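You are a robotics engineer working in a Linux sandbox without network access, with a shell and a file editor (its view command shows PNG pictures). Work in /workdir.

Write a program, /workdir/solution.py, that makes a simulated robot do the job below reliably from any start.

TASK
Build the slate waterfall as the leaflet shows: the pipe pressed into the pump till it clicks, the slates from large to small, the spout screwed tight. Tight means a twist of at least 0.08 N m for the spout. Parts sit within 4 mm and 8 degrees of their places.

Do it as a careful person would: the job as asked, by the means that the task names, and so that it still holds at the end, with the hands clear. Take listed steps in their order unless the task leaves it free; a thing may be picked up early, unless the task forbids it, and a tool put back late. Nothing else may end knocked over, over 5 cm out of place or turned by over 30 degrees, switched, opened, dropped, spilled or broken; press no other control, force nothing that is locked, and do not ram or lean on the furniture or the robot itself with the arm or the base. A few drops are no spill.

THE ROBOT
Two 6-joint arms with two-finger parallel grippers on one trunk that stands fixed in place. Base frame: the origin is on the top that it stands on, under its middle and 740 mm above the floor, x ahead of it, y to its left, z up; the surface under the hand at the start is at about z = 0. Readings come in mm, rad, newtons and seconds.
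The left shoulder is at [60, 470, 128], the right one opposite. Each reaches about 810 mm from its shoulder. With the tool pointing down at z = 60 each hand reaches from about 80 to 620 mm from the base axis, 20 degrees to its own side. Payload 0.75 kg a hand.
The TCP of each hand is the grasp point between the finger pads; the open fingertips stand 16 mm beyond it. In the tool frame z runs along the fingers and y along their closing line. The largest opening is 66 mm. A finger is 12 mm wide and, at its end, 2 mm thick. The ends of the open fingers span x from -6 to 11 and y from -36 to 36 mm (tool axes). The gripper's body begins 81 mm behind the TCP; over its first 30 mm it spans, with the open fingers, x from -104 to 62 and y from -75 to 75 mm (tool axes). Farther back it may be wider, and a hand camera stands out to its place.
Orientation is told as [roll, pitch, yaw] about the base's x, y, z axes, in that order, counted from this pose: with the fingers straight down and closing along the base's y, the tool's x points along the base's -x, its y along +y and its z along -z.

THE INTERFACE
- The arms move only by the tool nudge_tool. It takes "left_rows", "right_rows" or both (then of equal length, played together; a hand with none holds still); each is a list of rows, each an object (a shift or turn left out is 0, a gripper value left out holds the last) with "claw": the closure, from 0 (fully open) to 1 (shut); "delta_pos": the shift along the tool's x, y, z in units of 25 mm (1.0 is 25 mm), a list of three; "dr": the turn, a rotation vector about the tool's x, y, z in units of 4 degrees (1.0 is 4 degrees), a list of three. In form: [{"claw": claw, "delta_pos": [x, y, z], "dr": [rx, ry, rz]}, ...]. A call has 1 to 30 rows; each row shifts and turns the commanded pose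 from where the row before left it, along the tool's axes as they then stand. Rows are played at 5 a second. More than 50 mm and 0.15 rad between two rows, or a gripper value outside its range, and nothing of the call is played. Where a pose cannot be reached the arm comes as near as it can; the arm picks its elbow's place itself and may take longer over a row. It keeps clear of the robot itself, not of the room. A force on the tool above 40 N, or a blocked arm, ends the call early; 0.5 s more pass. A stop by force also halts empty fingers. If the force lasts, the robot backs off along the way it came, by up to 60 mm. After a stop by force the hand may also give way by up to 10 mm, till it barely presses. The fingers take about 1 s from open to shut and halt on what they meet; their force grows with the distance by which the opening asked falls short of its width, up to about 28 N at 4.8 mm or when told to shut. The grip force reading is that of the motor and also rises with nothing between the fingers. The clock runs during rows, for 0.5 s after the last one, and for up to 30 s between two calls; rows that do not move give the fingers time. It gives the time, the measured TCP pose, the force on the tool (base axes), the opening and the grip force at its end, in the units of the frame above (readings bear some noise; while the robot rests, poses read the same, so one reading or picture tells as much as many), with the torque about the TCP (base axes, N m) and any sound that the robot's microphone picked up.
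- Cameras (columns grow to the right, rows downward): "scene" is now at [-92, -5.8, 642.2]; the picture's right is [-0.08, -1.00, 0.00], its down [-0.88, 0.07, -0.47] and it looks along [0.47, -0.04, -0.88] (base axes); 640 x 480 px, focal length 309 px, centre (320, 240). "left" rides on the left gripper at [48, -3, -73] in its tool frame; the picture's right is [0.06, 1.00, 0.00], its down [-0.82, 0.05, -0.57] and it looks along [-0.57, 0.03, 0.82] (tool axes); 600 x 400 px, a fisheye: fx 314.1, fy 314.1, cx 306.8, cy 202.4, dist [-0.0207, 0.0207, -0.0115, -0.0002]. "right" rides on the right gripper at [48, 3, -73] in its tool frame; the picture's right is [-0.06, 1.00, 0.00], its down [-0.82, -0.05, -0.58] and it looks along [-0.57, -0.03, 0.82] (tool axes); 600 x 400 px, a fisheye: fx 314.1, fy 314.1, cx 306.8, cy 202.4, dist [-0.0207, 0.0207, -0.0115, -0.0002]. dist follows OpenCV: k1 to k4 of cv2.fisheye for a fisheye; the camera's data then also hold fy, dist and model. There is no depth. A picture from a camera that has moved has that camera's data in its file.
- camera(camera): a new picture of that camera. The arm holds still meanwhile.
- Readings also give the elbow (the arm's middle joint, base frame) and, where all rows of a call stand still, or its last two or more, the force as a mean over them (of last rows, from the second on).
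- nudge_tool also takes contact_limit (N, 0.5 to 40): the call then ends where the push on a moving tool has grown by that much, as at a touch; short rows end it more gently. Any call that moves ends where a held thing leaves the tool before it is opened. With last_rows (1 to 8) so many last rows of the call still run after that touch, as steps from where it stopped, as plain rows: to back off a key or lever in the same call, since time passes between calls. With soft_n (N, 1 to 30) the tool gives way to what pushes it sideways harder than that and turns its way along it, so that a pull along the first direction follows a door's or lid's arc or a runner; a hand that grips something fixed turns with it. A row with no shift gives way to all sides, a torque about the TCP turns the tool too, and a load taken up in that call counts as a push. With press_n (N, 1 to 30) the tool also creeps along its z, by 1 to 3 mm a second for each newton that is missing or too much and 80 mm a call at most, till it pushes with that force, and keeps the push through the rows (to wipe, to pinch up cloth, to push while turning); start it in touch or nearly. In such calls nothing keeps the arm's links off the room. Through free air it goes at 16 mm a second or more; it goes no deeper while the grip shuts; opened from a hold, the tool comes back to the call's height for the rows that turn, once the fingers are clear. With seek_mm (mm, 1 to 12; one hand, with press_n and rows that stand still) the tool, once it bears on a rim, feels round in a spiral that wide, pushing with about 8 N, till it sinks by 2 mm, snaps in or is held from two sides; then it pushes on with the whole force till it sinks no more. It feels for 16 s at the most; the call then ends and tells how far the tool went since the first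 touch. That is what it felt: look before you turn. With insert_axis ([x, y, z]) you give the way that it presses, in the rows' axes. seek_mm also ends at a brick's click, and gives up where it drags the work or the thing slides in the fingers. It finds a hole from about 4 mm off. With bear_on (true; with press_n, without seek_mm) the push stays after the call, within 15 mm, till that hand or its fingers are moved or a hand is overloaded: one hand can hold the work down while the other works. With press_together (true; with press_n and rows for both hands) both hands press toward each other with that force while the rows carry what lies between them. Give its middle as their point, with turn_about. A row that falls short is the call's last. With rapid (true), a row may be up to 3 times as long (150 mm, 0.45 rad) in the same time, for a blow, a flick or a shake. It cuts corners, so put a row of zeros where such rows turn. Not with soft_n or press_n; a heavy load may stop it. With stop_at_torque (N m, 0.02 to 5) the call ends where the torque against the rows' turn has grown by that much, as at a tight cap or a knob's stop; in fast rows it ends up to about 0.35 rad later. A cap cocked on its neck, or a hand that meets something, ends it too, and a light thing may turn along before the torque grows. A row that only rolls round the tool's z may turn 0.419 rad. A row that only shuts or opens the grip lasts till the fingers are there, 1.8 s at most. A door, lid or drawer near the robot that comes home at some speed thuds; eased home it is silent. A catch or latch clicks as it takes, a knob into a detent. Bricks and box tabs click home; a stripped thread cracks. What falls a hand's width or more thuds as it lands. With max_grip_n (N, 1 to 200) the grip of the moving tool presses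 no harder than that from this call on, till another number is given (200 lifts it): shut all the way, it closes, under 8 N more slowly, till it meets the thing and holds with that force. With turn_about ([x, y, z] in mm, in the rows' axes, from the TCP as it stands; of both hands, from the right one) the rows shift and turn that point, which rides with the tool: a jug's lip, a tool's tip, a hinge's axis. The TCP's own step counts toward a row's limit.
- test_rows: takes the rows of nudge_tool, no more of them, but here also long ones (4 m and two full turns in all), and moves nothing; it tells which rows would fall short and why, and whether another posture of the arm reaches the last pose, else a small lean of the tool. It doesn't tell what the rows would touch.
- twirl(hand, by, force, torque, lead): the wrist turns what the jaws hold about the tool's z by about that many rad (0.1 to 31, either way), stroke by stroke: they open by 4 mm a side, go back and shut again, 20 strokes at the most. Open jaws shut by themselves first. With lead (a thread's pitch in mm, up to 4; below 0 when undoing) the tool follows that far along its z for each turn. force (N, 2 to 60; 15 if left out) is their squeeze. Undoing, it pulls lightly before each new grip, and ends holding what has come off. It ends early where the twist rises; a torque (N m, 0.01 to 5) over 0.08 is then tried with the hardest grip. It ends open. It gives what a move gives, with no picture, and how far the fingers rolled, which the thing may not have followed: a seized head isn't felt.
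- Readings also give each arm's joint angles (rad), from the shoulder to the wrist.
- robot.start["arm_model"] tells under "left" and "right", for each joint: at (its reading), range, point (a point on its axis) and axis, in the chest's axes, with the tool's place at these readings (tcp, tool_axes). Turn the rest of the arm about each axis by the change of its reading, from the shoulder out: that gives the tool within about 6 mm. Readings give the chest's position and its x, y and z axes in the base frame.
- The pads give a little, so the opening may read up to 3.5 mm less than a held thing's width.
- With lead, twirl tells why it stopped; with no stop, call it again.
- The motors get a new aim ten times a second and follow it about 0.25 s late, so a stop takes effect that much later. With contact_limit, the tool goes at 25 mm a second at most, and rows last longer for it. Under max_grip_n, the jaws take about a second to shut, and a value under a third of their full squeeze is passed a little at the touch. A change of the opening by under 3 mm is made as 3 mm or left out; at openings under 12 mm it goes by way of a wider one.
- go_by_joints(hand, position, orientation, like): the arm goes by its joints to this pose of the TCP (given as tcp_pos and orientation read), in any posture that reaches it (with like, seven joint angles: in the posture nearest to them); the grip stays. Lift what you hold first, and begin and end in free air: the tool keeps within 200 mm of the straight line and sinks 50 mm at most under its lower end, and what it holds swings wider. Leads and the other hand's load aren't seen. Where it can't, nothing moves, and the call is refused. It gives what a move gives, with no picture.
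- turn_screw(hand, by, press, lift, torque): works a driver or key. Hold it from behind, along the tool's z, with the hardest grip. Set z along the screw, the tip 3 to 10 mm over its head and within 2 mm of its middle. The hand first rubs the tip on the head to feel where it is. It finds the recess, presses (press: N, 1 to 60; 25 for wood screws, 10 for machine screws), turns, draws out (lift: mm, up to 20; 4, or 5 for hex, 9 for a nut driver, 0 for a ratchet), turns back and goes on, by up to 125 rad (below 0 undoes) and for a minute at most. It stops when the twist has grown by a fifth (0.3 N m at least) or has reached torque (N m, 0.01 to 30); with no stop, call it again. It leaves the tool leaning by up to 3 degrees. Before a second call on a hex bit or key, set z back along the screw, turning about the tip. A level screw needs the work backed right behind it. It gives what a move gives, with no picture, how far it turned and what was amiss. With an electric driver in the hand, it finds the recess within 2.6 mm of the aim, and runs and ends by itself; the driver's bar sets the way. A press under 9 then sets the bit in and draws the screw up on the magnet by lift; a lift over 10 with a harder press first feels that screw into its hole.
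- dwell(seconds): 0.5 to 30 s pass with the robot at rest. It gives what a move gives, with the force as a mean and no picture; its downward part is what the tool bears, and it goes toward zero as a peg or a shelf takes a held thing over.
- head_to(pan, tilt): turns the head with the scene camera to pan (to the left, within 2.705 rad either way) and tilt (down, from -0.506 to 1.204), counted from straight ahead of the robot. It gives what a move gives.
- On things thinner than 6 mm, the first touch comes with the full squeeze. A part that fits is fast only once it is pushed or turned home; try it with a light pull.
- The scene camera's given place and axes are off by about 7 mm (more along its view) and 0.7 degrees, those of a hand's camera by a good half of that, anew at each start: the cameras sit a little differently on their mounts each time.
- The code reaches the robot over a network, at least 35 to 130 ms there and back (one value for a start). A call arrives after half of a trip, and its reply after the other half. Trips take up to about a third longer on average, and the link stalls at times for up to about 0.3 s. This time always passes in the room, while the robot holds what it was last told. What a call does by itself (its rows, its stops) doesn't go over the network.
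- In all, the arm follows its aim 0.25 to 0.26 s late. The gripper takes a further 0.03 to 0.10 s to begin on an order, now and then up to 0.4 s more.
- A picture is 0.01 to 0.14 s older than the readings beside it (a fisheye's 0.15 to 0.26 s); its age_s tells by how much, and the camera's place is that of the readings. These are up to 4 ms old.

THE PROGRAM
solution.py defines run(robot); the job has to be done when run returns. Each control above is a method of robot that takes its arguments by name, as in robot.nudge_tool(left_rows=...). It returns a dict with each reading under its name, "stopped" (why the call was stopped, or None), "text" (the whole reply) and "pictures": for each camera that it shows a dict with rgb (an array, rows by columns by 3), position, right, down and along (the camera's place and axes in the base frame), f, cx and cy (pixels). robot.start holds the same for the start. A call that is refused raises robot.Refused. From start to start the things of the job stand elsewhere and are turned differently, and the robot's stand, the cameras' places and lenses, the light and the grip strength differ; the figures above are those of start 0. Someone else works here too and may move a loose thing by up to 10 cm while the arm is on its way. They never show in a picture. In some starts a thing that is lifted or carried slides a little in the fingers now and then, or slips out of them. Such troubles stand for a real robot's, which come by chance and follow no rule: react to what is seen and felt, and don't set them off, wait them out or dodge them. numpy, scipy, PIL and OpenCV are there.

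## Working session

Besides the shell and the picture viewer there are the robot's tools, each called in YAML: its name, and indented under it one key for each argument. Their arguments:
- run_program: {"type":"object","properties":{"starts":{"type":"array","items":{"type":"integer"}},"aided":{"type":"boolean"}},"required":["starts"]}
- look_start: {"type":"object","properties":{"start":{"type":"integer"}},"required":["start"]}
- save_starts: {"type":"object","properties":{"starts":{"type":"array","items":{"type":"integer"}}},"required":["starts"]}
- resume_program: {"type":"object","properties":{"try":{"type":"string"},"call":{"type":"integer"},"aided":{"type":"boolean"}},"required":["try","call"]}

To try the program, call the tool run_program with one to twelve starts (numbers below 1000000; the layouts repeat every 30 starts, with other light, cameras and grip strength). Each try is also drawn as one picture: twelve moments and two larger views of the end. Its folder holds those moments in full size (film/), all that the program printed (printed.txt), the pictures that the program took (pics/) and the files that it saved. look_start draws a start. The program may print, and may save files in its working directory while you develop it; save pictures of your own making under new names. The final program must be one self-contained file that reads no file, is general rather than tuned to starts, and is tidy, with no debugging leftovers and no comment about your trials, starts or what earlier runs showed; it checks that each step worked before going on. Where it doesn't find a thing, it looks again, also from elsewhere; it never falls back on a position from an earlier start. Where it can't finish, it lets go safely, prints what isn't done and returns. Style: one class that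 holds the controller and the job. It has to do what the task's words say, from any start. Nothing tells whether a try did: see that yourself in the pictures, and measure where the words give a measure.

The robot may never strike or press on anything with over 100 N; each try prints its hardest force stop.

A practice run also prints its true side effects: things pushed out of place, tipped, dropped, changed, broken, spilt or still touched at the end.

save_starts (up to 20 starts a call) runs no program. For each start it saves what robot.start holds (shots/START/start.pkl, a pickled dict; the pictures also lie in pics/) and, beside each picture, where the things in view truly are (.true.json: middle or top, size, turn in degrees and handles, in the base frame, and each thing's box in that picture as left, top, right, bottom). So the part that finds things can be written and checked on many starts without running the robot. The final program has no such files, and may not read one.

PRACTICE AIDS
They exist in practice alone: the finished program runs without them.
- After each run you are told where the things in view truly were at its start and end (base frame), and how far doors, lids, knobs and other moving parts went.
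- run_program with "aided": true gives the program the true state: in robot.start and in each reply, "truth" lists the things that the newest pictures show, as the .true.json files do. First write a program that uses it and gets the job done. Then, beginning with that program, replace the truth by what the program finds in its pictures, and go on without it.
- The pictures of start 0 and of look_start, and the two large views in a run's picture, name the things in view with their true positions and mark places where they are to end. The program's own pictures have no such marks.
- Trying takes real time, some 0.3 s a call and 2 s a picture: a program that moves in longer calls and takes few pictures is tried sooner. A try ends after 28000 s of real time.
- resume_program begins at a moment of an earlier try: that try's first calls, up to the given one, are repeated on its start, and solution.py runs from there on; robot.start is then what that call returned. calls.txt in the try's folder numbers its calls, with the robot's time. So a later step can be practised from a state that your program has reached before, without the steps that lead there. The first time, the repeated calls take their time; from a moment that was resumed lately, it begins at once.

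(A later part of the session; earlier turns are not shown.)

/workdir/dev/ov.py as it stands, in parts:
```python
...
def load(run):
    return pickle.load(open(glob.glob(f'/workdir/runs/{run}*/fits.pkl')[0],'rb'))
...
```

```bash
cd /workdir; grep -n "install" runs/084_start357/log.txt | head -5; awk '/install ======== pipe/,/install ======== deck/' runs/084_start357/log.txt | cut -c1-330; grep -n "TROUBLE" runs/084_start357/log.txt; head -c 600 runs/083_start357/pics/316_left.json; echo; head -5 runs/083_start357/calls.txt
```

```text
7: 179 install ======== pump
29: 266 install ======== jacket
50: 337 install ======== pipe
79: 449 install ======== deck
102: 536 install ======== cup
 337 install ======== pipe
 337 landed -> False
 350 resolve -> True pipe #206
 350 confirm -> True left pipe (245.6 262.4 5.0 y-0.0 t0.1) 1.71 #206 true riser pipe [247.0, 262.0, 84.0] y-103
 350 pick pipe left lean 41 w 12 cost 1.3 from (245.6 262.4 5.0 y-135.0 t0.1) to (242.9 -29.9 27.2 y-33.6 t0.0)
 358 closely pipe joint #207 0.90 alone #209 0.93  moved [0.  1.2 0.1] [ 0.4 -0.2  0. ]
 367 steps 83:1.0,0.4,-0.0|1 73:0.4,1.0,-0.1|2 65:-0.0,0.3,0.0|2 58:0.3,0.2,-0.1|3 52:0.0,-0.4,-0.1|2 47:1.0,-0.9,-0.1|2 43:-0.0,-0.1,-0.0|2
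 373 check_hold -> #211 sup 0.90 moved [ 0.  -0.7  0.4] [-0.1  0.   0. ] at (245.3 264.9 98.4 y-135.4 t0.7) w10.8
 373 pick -> width 10.8
 373 place left
 383 check_hold -> #212 sup 0.90 moved [-0. -0. -0.] [-0.  0.  0.] at (240.2 -30.4 98.6 y-33.8 t0.3) w10.8
 386 check_hold -> #213 sup 0.90 moved [ 0. -0. -0.] [-0.  0. -0.] at (242.1 -27.4 67.4 y-33.2 t0.3) w10.8
 386 fit#214 check_guide basin sup 0.96 seen 0.42 n92 moved [-0.6  0.5 -0.1] [ 0.  0. -0.]
 386 fit#215 check_guide pump sup 0.74 seen 0.41 n40 moved [ 0.7 -0.  -0. ] [ 0. -0. -0.]
 390 lower -> 64:0.4,1.3,-1.3|1 58:0.1,0.1,-0.9|3 53:0.2,0.5,-1.3|1 49:-0.5,0.0,-0.5|2 46:-1.3,1.2,-2.0|1
 393 enter -> True after 4 steps: 45:-0.5,0.2,-0.7|-0 42:0.1,-0.2,0.7|1 38:-0.4,-0.7,0.8|2 36:0.3,-0.0,-1.4|3
 396 lower -> CONTACT 28:0.3,0.4,1.1|2 25:0.5,0.1,1.2|3 22:0.9,-0.4,4.2|6
 396 insert -> True rel (1.0 0.2 0.4 y0.1 t0.3)
 410 measure -> pipe seen True #230 sup 0.86 rel (-0.4 -0.1 26.6 y-30.4 t0.1)
 410 inspect -> left basin (243.1 -30.0 -0.0 y-3.2 t0.0) true waterfall basin [247.0, -31.0, 28.0] y-3
 410 review -> None
 410 plan_regrip -> left lean 18 w 8 cost 0.6 from (242.7 -30.1 26.6 y-78.6 t0.1) to False
 417 closely pipe joint #241 0.90 alone #242 0.88  moved [0.4 0.  0.4] [-0.  -0.1  0. ]
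 424 steps 224:0.2,0.4,-1.1|3 214:0.2,0.6,-0.1|2 206:-0.2,-0.3,1.7|2 199:-0.1,0.4,-1.0|2 193:0.0,0.4,-0.6|2 188:-0.2,-1.0,0.1|2 184:0.8,-0.1,0.3|1
 433 REPLY nudge_tool None ['heard: snap']
 437 press_home -> True
 449 measure -> pipe seen True #252 sup 0.90 rel (-0.2 -0.4 26.2 y-30.4 t0.2)
 449 inspect -> left basin (243.2 -29.9 -0.1 y-3.3 t0.0) true waterfall basin [247.0, -31.0, 28.0] y-3
 449 review -> None
 449 install ======== deck
{"position": [175.4, 8.6, 108.7], "right": [0.5484, 0.8361, -0.0015], "down": [0.154, -0.0993, 0.9831], "along": [0.8218, -0.5394, -0.1832], "f": 314.1, "cx": 306.8, "cy": 202.4, "fy": 314.1, "dist": [-0.0207, 0.0207, -0.0115, -0.0002], "model": "fisheye", "age_s": 0.209}
1 6.0 s nudge_tool
2 11.8 s nudge_tool
3 13.1 s head_to
4 14.2 s dwell
5 14.3 s camera
```

```bash
cd /workdir && sed -n 1,175p src/c_parts.py
```

```text
# ---------------------------------------------------------------- the kit
# A part's frame has its origin under its middle and x along its length.

def level(outline, z):
    return np.c_[outline, np.broadcast_to(z, len(outline))]


def make_shape(size, colour, patch, edges, profile=(), middle=None, tint=None, matt=True, shade=(-2, 2), details=(),
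               leafy=False, rough=0.0):
    """`colour` is the part's redness and blueness beside the table's, and `shade` the range of its brightness.
    `patch` holds points of that colour; the fringe round the part holds points that lack it.
    `details` are edges that show only from close by. The symmetry is the number of yaws at which it looks the same."""
    outline = circle(size[0] + 16, count=12) if profile else loop(rectangle(size[0] + 14, size[1] + 14), 0)[::4, :2]
    return Record(size=size, colours=np.float32(colour).reshape(-1, 2), shade=shade, patch=patch,
                  fringe=level(outline, patch[:, 2].mean()), edges=np.vstack(edges), details=details, rough=rough,
                  profile=profile, round=bool(profile), symmetry=24 if profile else 2, lay=np.eye(4),
                  middle=size[2] if middle is None else middle, tint=None if tint is None else np.array(tint),
                  matt=matt, leafy=leafy)


def make_fallen(shape, height, slope=0.0, spin=0.0, edges=(), profile=(), patch=None, symmetry=1):
    """A part as it lies on its side, with its middle at this height and x toward its top.
    More of its edges and profile may show then."""
    lay = make_pose(height * UP, turn(1, math.pi / 2 - slope)) @ upright(0, 0, -shape.size[2] / 2, spin)
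    fallen = make_shape(tuple(np.abs(lay[:3, :3].round()) @ shape.size), shape.colours,
                        apply(lay, shape.patch) if patch is None else patch, [shape.edges, *edges], middle=height,
                        matt=False, leafy=shape.leafy, rough=shape.rough)
    fallen.lay, fallen.profile, fallen.symmetry = lay, [*shape.profile, *profile], symmetry
    return fallen


def frame_points(length, width, z):
    return loop(rectangle(length, width), z)[::3, :3]


def make_slate(rank, covered=False):
    """A slate's lower edge stands in for its hole where that is covered."""
    length, width = 124 - 18 * rank, 56 - 4 * rank
    patch = level(np.vstack([oval(length * share, width * share)[::6] for share in (0.5, 0.8)]), 10)
    second = loop(oval(length - 1, width - 0.5), 0.5, -1, rough=0.8) if covered else hole(circle(13.6), 9.3)
    return make_shape((length, width, 10), SLATE_COLOURS[rank], patch,
                      [loop(oval(length - 1.5, width - 1), 9.5, rough=0.8), second], shade=(-1.1, 0.6))


def make_pipe(lowest, middle, foot=(), rough=0.0):
    """The pipe as it shows above the height `lowest`."""
    joints = np.linspace(lowest, 146, 5)
    profile = [(5.85, low, 5.85, high) for low, high in zip(joints, joints[1:])] + [(3.8, 149, 3.8, 157)]
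    return make_shape((12, 12, 158), (0.23, -0.53), level(np.zeros((12, 2)), np.linspace(65, 150, 12)),
                      [loop(circle(6.6), 157.8, rough=0.4), *foot], profile, middle, matt=False, rough=rough)


def make_cup(foot):
    patch = level(np.vstack([circle(10, count=6), circle(22, count=12)]), 52)
    return make_shape((38, 38, 66), (-0.58, -0.8), patch, [loop(circle(38), 38), hole(circle(34.5), 38), foot],
                      [(14, 0, 17, 25), (19, 29, 19, 37)], middle=37, matt=False, leafy=True)


def make_spacer(*bore):
    patch = np.vstack([level(circle(19, count=8), z) for z in (8, 14)])
    return make_shape((24, 24, 14), [(0.36, -0.22), (0.24, -0.45)], patch,
                      [loop(circle(23.8), 14), *bore, loop(circle(24), 0, -1, rough=0.7)], [(12, 0, 12, 14)])


def make_leaflet():
    """Its origin is the middle of the sheet's foot; the sheet leans back toward x."""
    edges = loop(rectangle(303, 426) + (151.5, 0), 0, rough=2.5)
    edges[:, :12] = (edges[:, :12].reshape(-1, 4, 3) @ LEAFLET_TILT.T * [[1], [1], [1], [0]]).reshape(-1, 12)
    patch, fringe = ((frame_points(303 + extra, 426 + extra, 0) + (151.5, 0, 0)) @ LEAFLET_TILT.T
                     for extra in (-14, 40))
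    shape = make_shape((100, 100, 263), (-0.18, 0.23), patch, [edges], middle=0, shade=(0.25, 2))
    shape.fringe = fringe
    return shape


LEAFLET_TILT = turn(1, math.radians(-60))
LEAFLET_CORNERS = np.array([(x, y, z) for x, z in ((8, 15), (152, 263), (152, 0)) for y in (-215, 215)])
SLATES = ("largest slate", "large slate", "middle slate", "small slate", "smallest slate")
SLATE_COLOURS = ((-0.26, 0.32), (-0.14, 0.34), (-0.28, 0.22), (-0.2, 0.26), (-0.24, 0.32))
CUP_HOLES = ((78, 46), (-78, -46))
DECK_DOTS = [(x, y) for x in range(-90, 91, 20) for y in range(-60, 61, 20)
             if norm(np.array([(0, 0), *CUP_HOLES]) - (x, y)).min() > 25]
SHAPES = {
    "leaflet": make_leaflet(),
    "basin": make_shape((220, 160, 56), (-0.7, 0.28), frame_points(205, 145, 50),
                        [box_edges(220, 160, 56), hole(rectangle(210, 150), 56)], tint=(-1, 0.6, 0.4)),
    "pump": make_shape((40, 32, 34), (-0.18, 0.23), frame_points(30, 22, 34),
                       [box_edges(40, 32, 34), hole(circle(13), 34)], shade=(-1.6, 0.3)),
    "jacket": make_shape((58, 50, 26), (-0.76, 0.6), frame_points(50, 42, 26),
                         [box_edges(58, 50, 26), hole(rectangle(42, 34), 26)]),
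    "pipe": make_pipe(30, 12),
    "held pipe": make_pipe(3, 43, [loop(circle(11.7), 2, -1)] * 2, rough=0.5),
    "built pipe": make_pipe(18, 0),
    "stand": make_shape((44, 44, 30), (-0.16, 0.14), frame_points(32, 32, 30), [box_edges(44, 44, 30)],
                        matt=False),
    "deck": make_shape((208, 148, 21), (-0.16, 0.14), np.vstack([frame_points(90, 70, 6), frame_points(192, 132, 6)]),
                       [loop(rectangle(208, 148), 6), loop(circle(27.2), 21.2), hole(circle(13.3), 21.4),
                        *(hole(circle(35, centre), 6) for centre in CUP_HOLES)], middle=6, shade=(-0.4, 0.9),
                       details=[hole(circle(4, dot), 6)[::3] for dot in DECK_DOTS]),
    "cup": make_cup(loop(circle(28), 0, -1, rough=0.5)),
    "built cup": make_cup(loop(circle(38), 29.5, -1, rough=0.5)),
    "spacer": make_spacer(hole(circle(14.4), 14)),
    "held spacer": make_spacer(),
    "spout": make_shape((25, 25, 29), (0.14, -0.55), level(circle(16, count=12), 13),
                        [loop(circle(14), 29), hole(circle(7.5), 29), loop(circle(25), 11.5, rough=0.4),
                         loop(circle(25), 0, -1, rough=0.7)], [(12.5, 0, 12.5, 11.5)], middle=20, matt=False),
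    **{name: make_slate(rank) for rank, name in enumerate(SLATES)},
    "built smallest slate": make_slate(4, covered=True),
}
FALLEN = {"fallen pipe": make_fallen(SHAPES["held pipe"], 6, patch=frame_points(140, 7, 6)),
          "fallen cup": make_fallen(SHAPES["cup"], 19), "tipped cup": make_fallen(SHAPES["cup"], 20, slope=0.19),
          "fallen spacer": make_fallen(SHAPES["spacer"], 12, edges=[loop(circle(14.4)[::-1], 0, -1)], symmetry=2),
          **{name: make_fallen(SHAPES["spout"], height, slope, edges=[loop(circle(8.5)[::-1], 0, -1)],
                               profile=[(6.3, 16, 5, 23)])
             for name, height, slope in (("fallen spout", 12.5, 0), ("tipped spout", 11, -0.3))},
          "fallen pump": make_fallen(SHAPES["pump"], 16, spin=math.pi / 2, patch=frame_points(24, 30, 32)),
          "tipped pump": make_fallen(SHAPES["pump"], 20, patch=frame_points(24, 22, 40)),
          "upturned pump": make_fallen(SHAPES["pump"], 17, -math.pi / 2, patch=frame_points(30, 22, 34), symmetry=2)}
# A leaning spout is one that is set down nearly upright; it settles on its foot.
SHAPES.update({**FALLEN, "leaning spout": make_fallen(SHAPES["spout"], 17.5, slope=1.27)})
KIT = {"pump": 1, "jacket": 1, "pipe": 1, "deck": 1, "cup": 2, "spacer": 4, "spout": 1,
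       **{name: 1 for name in SLATES}}


def make_step(kind, z, entry, guide, xy=(0, 0), yaw=0, proud=0.0):
    """A part's place in the basin's frame, the height at which it meets its guide, and that guide.
    The hand lowers it to `rest`; it sinks, or is pressed or screwed down, for the last `proud` mm."""
    return Record(kind=kind, place=upright(*xy, z, math.radians(yaw)), entry=entry, guide=guide, rest=z + proud)


PIPE_FOOT = 26
PIPE_SHOULDER = PIPE_FOOT + 148
PIPE_TOP = PIPE_FOOT + 158
STEPS = [make_step("pump", 6, 12, "basin"), make_step("jacket", 12, 40, "pump"),
         make_step("pipe", PIPE_FOOT, 40, "pump", proud=1.2), make_step("deck", 46, PIPE_SHOULDER, "pipe"),
         *(make_step("cup", 23, 52, "deck", xy, proud=10) for xy in CUP_HOLES),
         *(step for rank, yaw in enumerate((0, 60, 120, 20)) for step in (
             make_step(SLATES[rank], 67 + 24 * rank, PIPE_SHOULDER, "pipe", yaw=yaw),
             make_step("spacer", 77 + 24 * rank, PIPE_SHOULDER, "pipe"))),
         make_step(SLATES[4], 163, PIPE_SHOULDER, "pipe", yaw=90), make_step("spout", 175, PIPE_TOP, "pipe", proud=5)]
INTO_STAND = make_step("pipe", 5, 30, "stand")


def make_hold(tip, depth, ways, squeeze=200, leans=(24, 30, 38, 18, 10, 0, 46, -12, -24)):
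    """How a part is gripped: the fingertips' height above its foot, how far up the pads it is held, the force,
    and the hand's leans. Each of the `ways` is the hand's heading (degrees from the part's length), the width
    between the fingers, and perhaps the x and y at which they grip, if not at the part's middle."""
    return Record(tip=tip, depth=depth, ways=ways, squeeze=squeeze, leans=leans)


HOLDS = {"pump": make_hold(14, 9, [(0, 32), (90, 40)]), "jacket": make_hold(7, 9, [(0, 50)], squeeze=9),
         "pipe": make_hold(31, 12, [(0, 12)], leans=(41,)),
         "stud": make_hold(150.5, 4, [(0, 8)], leans=(0, 10, 18, 26, 34, -12)),
         "deck": make_hold(9, 6, [(heading, 28) for heading in range(0, 180, 15)], leans=(41,)),
         "cup": make_hold(22, 10.5, [(0, 38)], squeeze=15), "spacer": make_hold(2.5, 6, [(0, 24)]),
         "spout": make_hold(1.5, 5, [(0, 25)]),
         **{name: make_hold(1.5, 4.5, [(0, SHAPES[name].size[1])]) for name in SLATES},
         **{name: make_hold(tip, depth, [(heading, SHAPES[name].size[1], x) for heading in (0, 180)], squeeze,
                            leans=(-44, -38, -24, 0, 24, 38, 46))
            for name, (tip, depth, x, squeeze) in zip([*FALLEN, "leaning spout"], (
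                (0.8, 3.5, -36, 200), (8.5, 10.5, 0, 15), (9.5, 10.5, 0, 15), (4.7, 6, 2.5, 200), (5.5, 5, -6, 200),
                (6, 5, -6, 200), (7, 9, 0, 200), (11, 9, 0, 200), (8, 9, 0, 200), (4, 5, -2, 200)))}}
# What it is reckoned to cost to go on from a pump that has yet to be turned up on the table.
DETOURS = {"fallen pump": 15, "tipped pump": 15, "upturned pump": 30}
# Holds that only do for moving a part out of a tight spot: the jacket by a wall, a fallen pump crosswise,
# a slate askew or by its hole.
ASKEW = ([(12, 60)], [(20, 59)], [(30, 59)], [(25, 52), (45, 58)], [(35, 46), (65, 51), (90, 52)])
MAKESHIFTS = {"jacket": make_hold(11, 9, [(0, 8, 0, 21), (0, 8, 0, -21), (90, 8, 25, 0), (90, 8, -25, 0)], squeeze=9),
              **{name: make_hold(12, 9, [(90, SHAPES[name].size[0]), (-90, SHAPES[name].size[0])]) for name in DETOURS},
              **{name: make_hold(1.5, 4.5, [(side * heading, width) for heading, width in ways for side in (1, -1)])
                 for name, ways in zip(SLATES, ASKEW)}}
HOOK = make_hold(6.3, 6, [(heading, 0) for heading in range(0, 180, 15)], leans=(38, 30, 46))


def make_grip(hold, lean, heading, width, x=0, y=0):
```

```bash
cd /workdir && python3 - <<'E'
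import cv2,json,numpy as np
for run,names in (("083_start357","280 294 299 302 316 321 333 338 351 360 374 381 395 403 417 426 441 450 469 477 497 505 525".split()),):
    ims=[]
    for n in names:
        j=json.load(open(f'runs/{run}/pics/{n}_left.json')); print(n,j['position'],j['along'])
        im=cv2.imread(f'runs/{run}/pics/{n}_left.png')[0:150,220:400]
        im=((im/255.)**0.55*255).astype(np.uint8)
        im=cv2.resize(im,None,fx=1.7,fy=1.7,interpolation=cv2.INTER_CUBIC); cv2.putText(im,n,(4,14),0,.5,(0,255,255)); ims.append(im)
    while len(ims)%6: ims.append(ims[0]*0)
    cv2.imwrite('view/a.png',np.vstack([np.hstack(ims[i:i+6]) for i in range(0,len(ims),6)]))
E
ls runs/084_start357/pics | grep png | sed -n 48,62p | tr '\n' ' '
```

```text
280 [302.4, 325.1, 126.2] [-0.6864, -0.6689, -0.2855]
294 [303.6, 323.6, 168.7] [-0.6943, -0.6593, -0.2886]
299 [173.5, 9.0, 168.8] [0.8252, -0.5256, -0.2068]
302 [173.3, 10.3, 141.6] [0.8239, -0.5274, -0.2074]
316 [175.4, 8.6, 108.7] [0.8218, -0.5394, -0.1832]
321 [174.1, 11.3, 142.4] [0.8223, -0.5318, -0.2026]
333 [175.3, 9.3, 109.1] [0.8191, -0.541, -0.1908]
338 [172.7, 11.0, 140.0] [0.8199, -0.5336, -0.2074]
351 [174.7, 10.2, 109.1] [0.8168, -0.5444, -0.1907]
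360 [305.7, 323.5, 174.6] [-0.6932, -0.6628, -0.283]
374 [303.2, 320.3, 97.9] [-0.7006, -0.6651, -0.2582]
381 [305.5, 322.8, 175.4] [-0.6947, -0.6607, -0.2842]
395 [303.5, 321.1, 98.6] [-0.6987, -0.665, -0.2637]
403 [306.0, 322.9, 177.9] [-0.6892, -0.664, -0.2898]
417 [301.7, 319.4, 95.8] [-0.7027, -0.6625, -0.2593]
426 [305.5, 323.8, 178.3] [-0.6902, -0.6649, -0.2858]
441 [303.5, 319.6, 89.3] [-0.708, -0.6555, -0.2627]
450 [307.5, 321.8, 177.2] [-0.7032, -0.6506, -0.2867]
469 [304.9, 320.9, 75.4] [-0.7111, -0.6495, -0.2693]
477 [307.5, 321.9, 181.7] [-0.6981, -0.6538, -0.2918]
497 [305.7, 321.2, 70.7] [-0.7205, -0.6371, -0.2742]
505 [308.2, 320.6, 172.5] [-0.7119, -0.642, -0.2847]
525 [293.4, 295.9, 110.8] [-0.549, -0.4006, -0.7336]
1143_right.png 1147_right.png 1167_right.png 116_left.png 1171_right.png 1174_right.png 1179_right.png 1192_right.png 1196_right.png 119_left.png 1215_right.png 1218_right.png 1221_right.png 1227_right.png 123_left.png 
```

View /workdir/view/a.png

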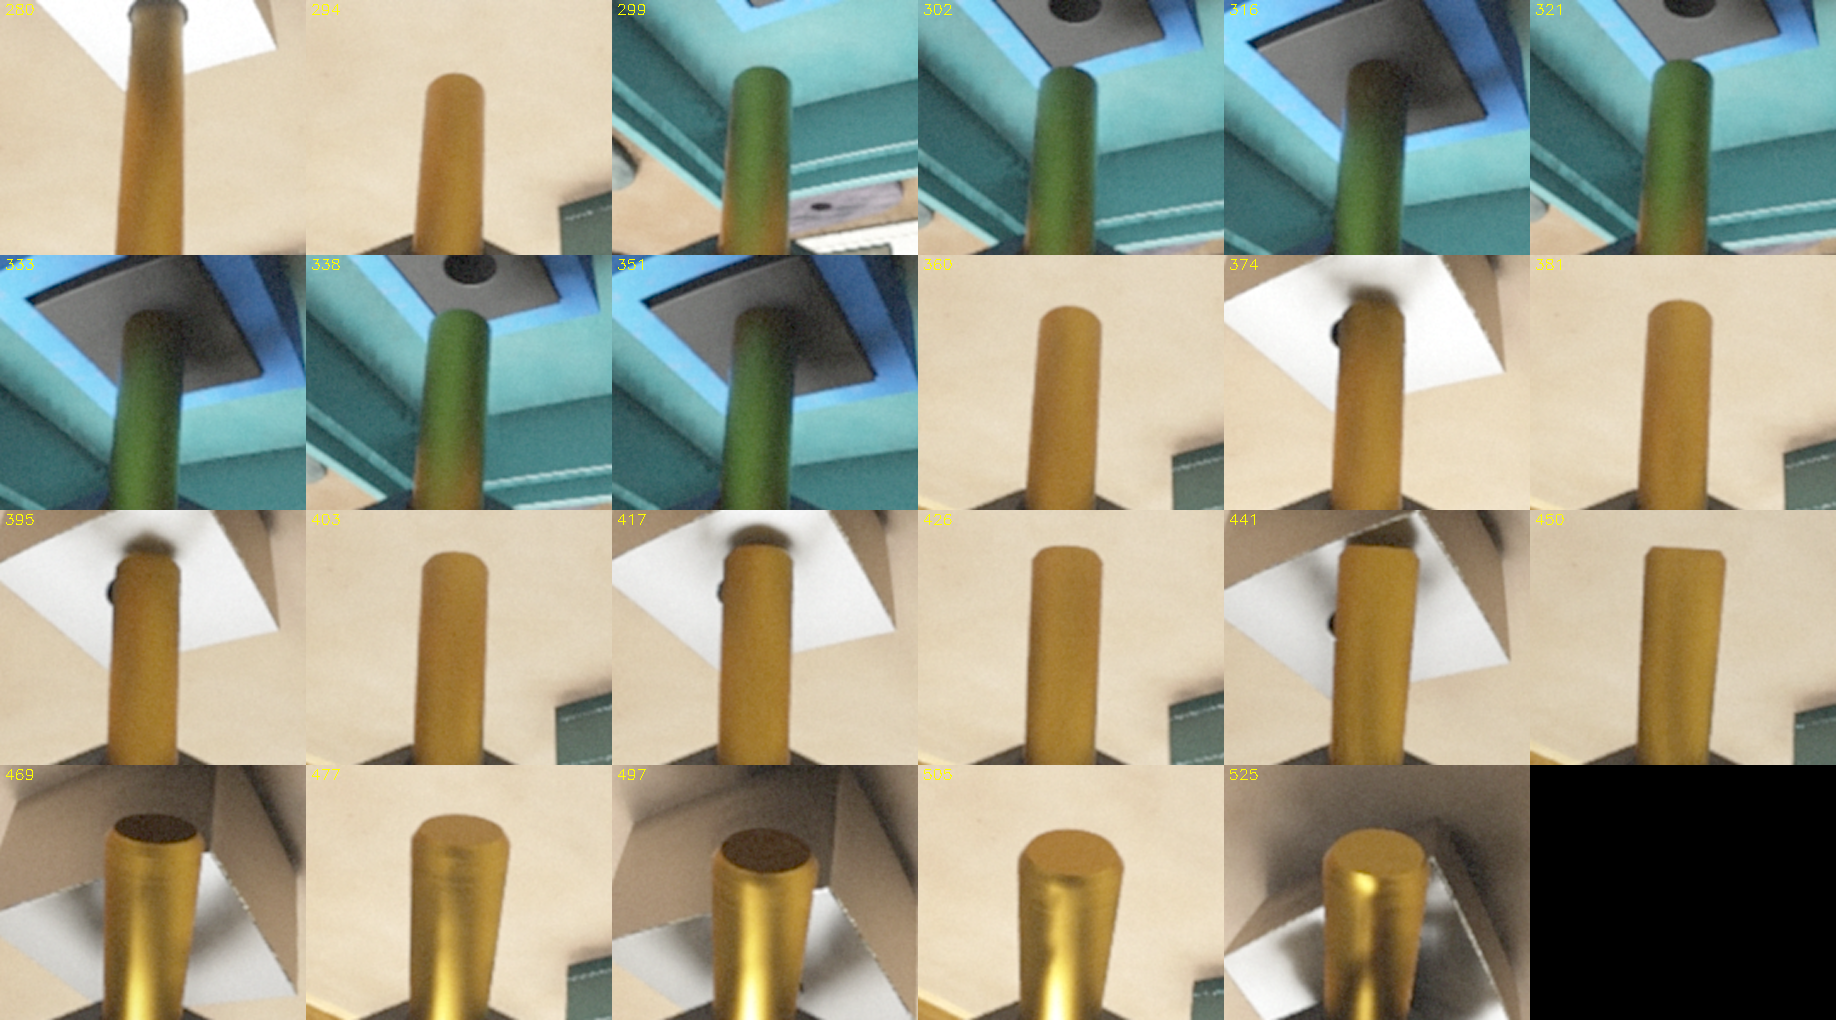

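```bash
cd /workdir && cat src/b_edges.py; cat dev/ov.py | head -50
```

```text
# ---------------------------------------------------------------- fitting the edges of a part to pictures
# A shape has a table of edge samples: point, tangent, the normals of the two faces that meet there,
# and how rough the edge is. Round parts also list the pieces of their profile (radius and height
# at both ends), whose flanks depend on the viewpoint. Both are given for the part as it stands upright;
# `lay` is the pose of that upright frame in the shape's own.

def circle(diameter, centre=(0, 0), count=48):
    angles = np.arange(count) * 2 * math.pi / count
    return centre + diameter / 2 * np.c_[np.cos(angles), np.sin(angles)]


def rectangle(length, width):
    return np.array([(1, -1), (1, 1), (-1, 1), (-1, -1)]) * (length / 2, width / 2)


def oval(length, width):
    unit = circle(2, count=64)
    return np.sign(unit) * np.abs(unit) ** (2 / 3) * (length / 2, width / 2)


def loop(outline, z, face=1, rough=0.0):
    """Samples along an outline that runs anticlockwise round solid matter, or clockwise round a hole.
    It bounds a top (`face` 1) or an underside (-1)."""
    ring = np.vstack([outline, outline[:1]])
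    along = np.r_[0, np.cumsum(norm(np.diff(ring, axis=0)))]
    count = int(4 * math.sqrt(along[-1]))
    at = (np.arange(count) + 0.5) / count * along[-1]

    def point(s):
        return np.c_[np.interp(s, along, ring[:, 0]), np.interp(s, along, ring[:, 1]), np.full(count, z)]

    tangents = point(at + 0.3) - point(at - 0.3)
    tangents /= norm(tangents)[:, None]
    return np.c_[point(at), tangents, np.cross(tangents, UP), np.tile(np.r_[face * UP, rough], (count, 1))]


def hole(outline, z):
    return loop(outline[::-1], z)


def box_edges(length, width, height):
    outline = rectangle(length, width)
    corners = [[x, y, z, 0, 0, 1, np.sign(x), 0, 0, 0, np.sign(y), 0, 0]
               for x, y in outline for z in np.linspace(0, height, 10)[2:-1]]
    return np.vstack([loop(outline, height), loop(outline, 0, -1, rough=1.0)[::2], corners])


def flanks(profile, eye, rough):
    """Samples along the outline of a round part as it is seen from `eye` (in its own frame)."""
    rows = []
    heading, distance = math.atan2(eye[1], eye[0]), norm(eye[:2]) + 1e-6
    for r0, z0, r1, z1 in profile:
        slope = (r1 - r0) / (z1 - z0)
        cosine = (r0 + slope * (eye[2] - z0)) / distance
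        for side in (-1, 1) if abs(cosine) < 0.7 and distance * (z1 - z0) > 3 * abs(eye[2] - z0) else ():
            angle = heading + side * math.acos(cosine)
            outward = np.array([math.cos(angle), math.sin(angle), 0])
            tangent = (outward * slope + UP) / math.hypot(slope, 1)
            for z in np.linspace(z0, z1, int(2 * math.sqrt(z1 - z0)) + 2)[1:-1]:
                rows.append(np.r_[outward * (r0 + slope * (z - z0)) + z * UP, tangent, outward, 0, 0, 0, rough])
    return np.array(rows).reshape(-1, 13)


def visible_edges(view, shape, pose):
    """The samples that face the camera, with their pixels and outward normals in the picture."""
    pose = pose @ shape.lay
    eye = apply(inverse(pose), view.pose[:3, 3])
    details = shape.details if norm(eye) < 330 else ()
    table = np.vstack([shape.edges, flanks(shape.profile, eye, shape.rough), *details])
    sight = eye - table[:, :3]
    sight /= norm(sight)[:, None]
    toward = np.c_[(sight * table[:, 6:9]).sum(1), (sight * table[:, 9:12]).sum(1)]
    crease = (toward.min(1) > 0.05) & (table[:, 11] != 0)
    outer = (table[:, :2] * table[:, 6:8]).sum(1) > 0
    outline = (np.where(outer, toward.max(1), toward[:, 1]) > 0.05) & (toward.min(1) < 0)
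    shown = crease | outline | ~table[:, 9:12].any(1)
    table, crease, outer = table[shown], crease[shown], outer[shown]
    uv, ahead, outward = pixels(view, apply(pose, table[:, :3] + 0.2 * np.stack([0 * table[:, :3], table[:, 3:6],
                                                                               table[:, 6:9]])))
    normals = (ahead - uv)[:, ::-1] * (1, -1) / (norm(ahead - uv)[:, None] + 1e-9)
    normals *= np.where(((outward - uv) * normals).sum(1) < 0, -1, 1)[:, None]
    return Record(points=apply(shape.lay, table[:, :3]), uv=uv, normals=normals, crease=crease, outer=outer,
                  slack=np.hypot(1, table[:, 12] * view.lens.fx / norm(eye - table[:, :3])))


def edge_field(view, sigma):
    """Direction (as a doubled angle) and distinctness (0 to 1) of the colour edges at one scale."""
    if sigma not in view.fields:
        image = blur(view.tones * np.float32([1, 0.8, 0.8]), sigma)
        du, dv = (cv2.Sobel(image, cv2.CV_32F, *order) / 8 for order in ((1, 0), (0, 1)))
        uu, vv, uv = (du * du).sum(2), (dv * dv).sum(2), (du * dv).sum(2)
        view.fields[sigma] = np.dstack([uu - vv, 2 * uv]) / (uu + vv + (0.06 / (sigma + 0.7)) ** 2)[..., None]
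    return view.fields[sigma] * view.free[..., None]


def search(view, shape, pose, reach, turns=(0.0,), alike=None, motion="slide"):
    """The pose, moved by up to `reach` mm and turned by one of `turns`, whose edges match best. The `motion` is
    a slide in its own plane, a lean, or a swing about the camera, as when the camera's aim is in doubt.
    The colour counts too if `alike` tells for each pixel how well it has the shape's."""
    middle, pivot = apply(pose, shape.middle * UP), upright(0, 0, shape.middle)
    eye = make_pose(view.pose[:3, 3], facing(middle - view.pose[:3, 3]))
    distance = norm(middle - eye[:3, 3])

    def moved(x, y, angle):
        if motion == "swing":
            return eye @ make_pose(rotation=from_rotvec([x / distance, y / distance, angle])) @ inverse(eye) @ pose
        if motion == "lean":
            return pose @ pivot @ make_pose(rotation=from_rotvec(np.array([x, y, 0]) / shape.size[2])) @ inverse(pivot)
        return pose @ upright(x, y, 0, angle)

    def on_grid(points, angle):
        here, *slid = (pixels(view, apply(moved(*axis, angle), points)) for axis in ((0, 0), (1, 0), (0, 1)))
        return here + np.tensordot(grid, slid - here, 1)

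    pixel = distance / view.lens.fx
    for stride, sigma, span in ((2 * pixel, 1.3, reach), (0.7 * pixel, 0.4, 3 * pixel)):
        steps = np.arange(-math.ceil(span / stride), math.ceil(span / stride) + 1) * stride
        grid = np.stack(np.meshgrid(steps, steps), -1).reshape(-1, 2)
        grid = grid[norm(grid) <= span + stride / 2]
        field, best = edge_field(view, sigma), (-2.0, pose)
        for angle in turns:
            edges = visible_edges(view, shape, moved(0, 0, angle))
            doubled = np.c_[edges.normals[:, 0] ** 2 - edges.normals[:, 1] ** 2, 2 * edges.normals.prod(1)]
            scores = (sample(field, on_grid(edges.points, angle)) * doubled).sum((1, 2)) / (len(doubled) + 1)
            if alike is not None:
                scores += 0.3 * sample(alike, on_grid(shape.patch, angle)).mean(1)
            if scores.max() > best[0]:
                best = (scores.max(), moved(*grid[scores.argmax()], angle))
        pose = best[1]
        turns = np.array([-0.5, -0.25, 0, 0.25, 0.5]) * (turns[1] - turns[0]) if len(turns) > 1 else (0.0,)
    return pose


def foliage(view):
    return (view.tones[..., 1] < -0.08) & (view.tones[..., 2] < -0.3)


def match_edges(view, shape, pose, reach, screens):
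    """Looks up to `reach` pixels across each sample for an edge. Brightness has to drop across a crease,
    and the shape's tint, if it has one, across its outline. `screens` are boxes that may hide samples."""
    edges = visible_edges(view, shape, pose)
    widest = reach + edges.slack.max(initial=1) - 1
    offsets = np.arange(-math.ceil(widest) - 1.5, widest + 2, 0.5)
    lines = edges.uv[:, None] + offsets[:, None] * edges.normals[:, None]
    free = view.free * ~foliage(view) if shape.leafy else view.free
    seen = sample(free, lines[:, np.abs(offsets) <= 2.5]).min(1) > 0.99
    seen &= ~screened(view.pose[:3, 3], apply(pose, edges.points), screens)
    along = edges.normals[:, None, ::-1] * (1, -1)
    colours = sum(sample(view.rgb, lines + side * along) for side in (-1, 0, 1)) / 3
    drop = (colours[:, :-2] - colours[:, 2:]) / (colours.mean((1, 2))[:, None, None] + 25)
    strength = np.where(edges.crease[:, None] & shape.matt, drop.mean(2), norm(drop) / 1.7)
    if shape.tint is not None:
        strength = np.where((edges.outer & ~edges.crease)[:, None], drop @ shape.tint, strength)
    strength = strength * (sample(free, lines[:, 1:-1]) > 0.99)
    before, middle, after, offsets = strength[:, :-2], strength[:, 1:-1], strength[:, 2:], offsets[2:-2]
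    share = offsets / (reach + edges.slack[:, None] - 1)
    peaks = np.where((middle > before) & (middle >= after) & (np.abs(share) <= 1), np.maximum(middle, 0), 0)
    best = np.arange(len(peaks)), (np.sqrt(peaks) * np.exp(-0.7 * share ** 2)).argmax(1)
    offset = offsets[best[1]] + np.clip(0.25 * (after - before)[best] / ((2 * middle - before - after)[best] + 1e-9),
                                        -0.5, 0.5)
    return Record(view=view, points=edges.points[seen], uv=(edges.uv + offset[:, None] * edges.normals)[seen],
                  normals=(edges.normals / edges.slack[:, None])[seen],
                  weight=np.clip((peaks[best] - 0.015) / 0.06, 0, 1)[seen], total=max(len(seen), 1))


def fit(views, shape, pose, spread, reaches=(3, 2, 2), screens=()):
    """Moves a pose till the shape's edges lie on those in the views. `spread` tells how far it is expected
    to shift along, and to turn about, the shape's axes at its middle; zero fixes that freedom.
    The result's support is the share of the unhidden samples that found their edge."""
    centre = upright(0, 0, shape.middle)
    free = np.flatnonzero(spread)
    spread = np.asarray(spread, float)[free]

    def moved(change):
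        full = np.zeros(6)
        full[free] = change * spread
        return pose @ centre @ make_pose(full[:3], from_rotvec(full[3:])) @ inverse(centre)

    def misfit(change):
        there = moved(change)
        return np.concatenate([((pixels(m.view, apply(there, m.points)) - m.uv) * m.normals).sum(1) for m in matches])

    change = np.zeros(len(free))
    for reach in reaches:
        matches = [match_edges(view, shape, moved(change), reach, screens) for view in views]
        strength = np.concatenate([m.weight for m in matches])
        errors = misfit(change)
        slopes = np.stack([(misfit(change + 1e-3 * axis) - errors) * 1e3 for axis in np.eye(len(free))], 1)
        step = np.zeros(len(free))
        for width in np.linspace(reach, max(0.3 * reach, 0.8), 4):
            weights = strength / (1 + ((errors + slopes @ step) / width) ** 2) ** 2 / max(1.0, width) ** 2
            normal = slopes.T @ (slopes * weights[:, None]) + np.eye(len(free))
            step = -np.linalg.solve(normal, slopes.T @ (weights * errors) + change)
        change = change + step
    agree = np.minimum(strength * 2, 1) * (np.abs(misfit(change)) < 1.0)
    for match, part in zip(matches, np.split(agree, np.cumsum([len(m.weight) for m in matches])[:-1])):
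        match.agree = part
    return Record(pose=moved(change), support=agree.sum() / (len(agree) + 2), matches=matches,
                  seen=len(agree) / sum(m.total for m in matches))


def hide(view, corners, margin=3):
    """Marks the convex body with these corners as hiding what lies behind it."""
    corners = np.asarray(corners, float)
    share = np.linspace(0, 1, 7)[:, None, None, None]
    points = apply(inverse(view.pose), (corners[:, None] * share + corners * (1 - share)).reshape(-1, 3))
    points = points[points[:, 2] > 0.15 * norm(points)]
    if len(points):
        outline = cv2.convexHull(np.int32(np.round(project(view.lens, points))))
        cv2.fillConvexPoly(view.free, outline, 0)
        cv2.polylines(view.free, [outline], True, 0, 2 * margin + 1)


def prism(outline, bottom, top):
    return np.vstack([np.c_[outline, np.full(len(outline), z)] for z in (bottom, top)])


from lib import *
def load(run):
    return pickle.load(open(glob.glob(f'/workdir/runs/{run}*/fits.pkl')[0],'rb'))
def mkview(I,v):
    idx,hand,pose,lens,uv,agree,free=v; rgb=blur(cv2.imdecode(I[idx],1).astype(np.float32),0.7)
    return Record(lens=lens,pose=pose,rgb=rgb,tones=tones(rgb),free=np.unpackbits(free).reshape(rgb.shape[:2]).astype(np.float32),hand=hand,fields={})
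def tile(I,f,v,size=420,full=False,pose=None):
    V=mkview(I,v); sh=SHAPES[f['kind']]; pose=f['pose'] if pose is None else pose; e=visible_edges(V,sh,pose).uv
    e=e[(e[:,0]>0)&(e[:,0]<600)&(e[:,1]>0)&(e[:,1]<400)]
    c,r=((300,200),300) if full or not len(e) else ((e.max(0)+e.min(0))/2,max(np.ptp(e,axis=0).max()/2+15,40))
    sc=size/2/r; im=cv2.resize(np.uint8(255*np.clip(V.rgb[:,:,::-1]/255,0,1)**.75*(0.7+0.3*V.free[...,None])),None,fx=sc,fy=sc,interpolation=cv2.INTER_CUBIC)
    P=lambda p:(int(((p[0]+.5)*sc-.5)*16),int(((p[1]+.5)*sc-.5)*16))
    for p in e: cv2.circle(im,P(p),14,(0,0,255),-1,cv2.LINE_AA,4)
    for p,a in zip(v[4],v[5]):
        if a>.3: cv2.circle(im,P(p),12,(0,255,0),-1,cv2.LINE_AA,4)
    im=cv2.copyMakeBorder(im,size,size,size,size,cv2.BORDER_CONSTANT); im=cv2.getRectSubPix(im,(size,size),(float(c[0]*sc+size),float(c[1]*sc+size)))
    im=np.ascontiguousarray(im[::-1,::-1]) if V.lens.dist is not None else im
    cv2.putText(im,f"{f['n']} {f['who']} {f['kind']} {f['support']:.2f}",(4,14),0,.45,(0,255,255)); return im
if __name__=='__main__':
    ims=[]
    for a in sys.argv[1:]:
        if '_' in a: F,I=load(a); continue
        n=int(a.rstrip('f')); f=F[n]; f['n']=n
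        ims+=[tile(I,f,v,full=a.endswith('f')) for v in f['views']]
    mont(ims,min(len(ims),4 if len(ims)>6 else 3),'/workdir/view/a.png')
```

```bash
cd /workdir && ls runs/*/fits.pkl | wc -l; ls runs/*/fits.pkl | tail -60 | tr '\n' ' '; echo; grep -c "^ *[0-9]* foot" runs/0[5-8]*/log.txt | grep -v ":0"; sed -n 175,215p src/c_parts.py; grep -n "FINGER_CORNERS" -A3 src/*.py | head -30
```

```text
109
runs/066_start213/fits.pkl runs/066_start214/fits.pkl runs/067_start213/fits.pkl runs/068_start213/fits.pkl runs/069_start213/fits.pkl runs/070_start216/fits.pkl runs/070_start217/fits.pkl runs/070_start219/fits.pkl runs/070_start220/fits.pkl runs/070_start240/fits.pkl runs/070_start242/fits.pkl runs/070_start260/fits.pkl runs/070_start265/fits.pkl runs/072_start305/fits.pkl runs/072_start308/fits.pkl runs/072_start309/fits.pkl runs/072_start310/fits.pkl runs/072_start311/fits.pkl runs/072_start312/fits.pkl runs/072_start313/fits.pkl runs/072_start314/fits.pkl runs/073_start305/fits.pkl runs/074_start305/fits.pkl runs/075_start315/fits.pkl runs/075_start316/fits.pkl runs/075_start317/fits.pkl runs/075_start318/fits.pkl runs/075_start319/fits.pkl runs/075_start320/fits.pkl runs/075_start321/fits.pkl runs/075_start322/fits.pkl runs/076_start323/fits.pkl runs/076_start324/fits.pkl runs/076_start325/fits.pkl runs/076_start326/fits.pkl runs/076_start327/fits.pkl runs/076_start328/fits.pkl runs/076_start329/fits.pkl runs/076_start335/fits.pkl runs/077_start327/fits.pkl runs/078_start325/fits.pkl runs/079_start336/fits.pkl runs/079_start337/fits.pkl runs/079_start338/fits.pkl runs/079_start339/fits.pkl runs/079_start340/fits.pkl runs/079_start341/fits.pkl runs/079_start342/fits.pkl runs/079_start343/fits.pkl runs/080_start342/fits.pkl runs/081_start342/fits.pkl runs/082_start337/fits.pkl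 runs/082_start344/fits.pkl runs/082_start345/fits.pkl runs/082_start346/fits.pkl runs/082_start347/fits.pkl runs/082_start348/fits.pkl runs/082_start349/fits.pkl runs/082_start350/fits.pkl runs/084_start357/fits.pkl 
runs/056_start162/log.txt:13
runs/066_start188/log.txt:1
runs/070_start216/log.txt:5
runs/070_start242/log.txt:8
runs/072_start311/log.txt:3
runs/075_start315/log.txt:2
runs/075_start318/log.txt:2
runs/075_start319/log.txt:7
runs/075_start320/log.txt:1
runs/075_start322/log.txt:2
runs/076_start323/log.txt:8
runs/079_start338/log.txt:5
runs/079_start342/log.txt:1
runs/082_start346/log.txt:1
runs/082_start348/log.txt:3
def make_grip(hold, lean, heading, width, x=0, y=0):
    """One way to hold a part; its pose is the tool's in the part's frame."""
    slant = math.radians(lean)
    axes = tool_axes(math.radians(heading), slant)
    height = hold.tip + hold.depth * math.cos(slant) + max(5.5 * math.sin(slant), -3.5 * math.sin(slant))
    return Record(pose=make_pose((x, y, height) - axes @ (2.5, 0, 16 - hold.depth), axes), lean=lean,
                  squeeze=hold.squeeze, width=width, cost=abs(lean - hold.leans[0]) / 40 + math.hypot(x, y) / 25)


def rolled(grip, kind, after):
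    """The same grip in the frame that the part has once it lies, or stands, as the kind `after`."""
    return Record(**{**vars(grip), "pose": SHAPES[after].lay @ inverse(SHAPES[kind].lay) @ grip.pose})


def standing(kind):
    return kind if kind in KIT else kind.split()[-1]


def righter(kind):
    """What a fallen part is after a quarter turn toward standing."""
    return {"upturned pump": "tipped pump", "tipped spout": "leaning spout"}.get(kind, standing(kind))


def stances(kind, pose):
    """The poses in which a part looks the same."""
    return [pose @ upright(0, 0, 0, yaw) for yaw in np.linspace(0, 2 * math.pi, SHAPES[kind].symmetry, endpoint=False)]


def nearest_stance(kind, pose, like):
    return min(stances(kind, pose), key=lambda stance: abs(wrap(yaw_of(stance) - yaw_of(like))))


src/f_space.py:81:FINGER_CORNERS = np.array([(-1, 0, 16), (8, 0, 16), (8, 2.5, 16), (-17, 3, -35), (29, 1, -52), (31, 28, -55),
src/f_space.py-82-                           (-22, 7, -81), (31, 40, -75)], float)
src/f_space.py-83-FEET = [make_box(upright(0, 0), (96, 96, 50), 20), *(make_post(*SHOULDER[hand][:2], 210, 10) for hand in HANDS)]
src/f_space.py-84-FIXTURES = [*FEET, make_post(0, 0, 70, 90), make_box(make_pose((0, 0, 65), turn(1, -0.23)), (46, 46, 560), 18),
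--
src/g_job.py:273:            hide(view, (FINGER_CORNERS + (0, arm.opening / 2, 0)) * (1, side, 1), 3 if arm.sightings else 15)
src/g_job.py-274-        view.pose = self.tool(hand) @ view.pose
src/g_job.py-275-        hide_robot(view, self.arms)
src/g_job.py-276-        return view
```

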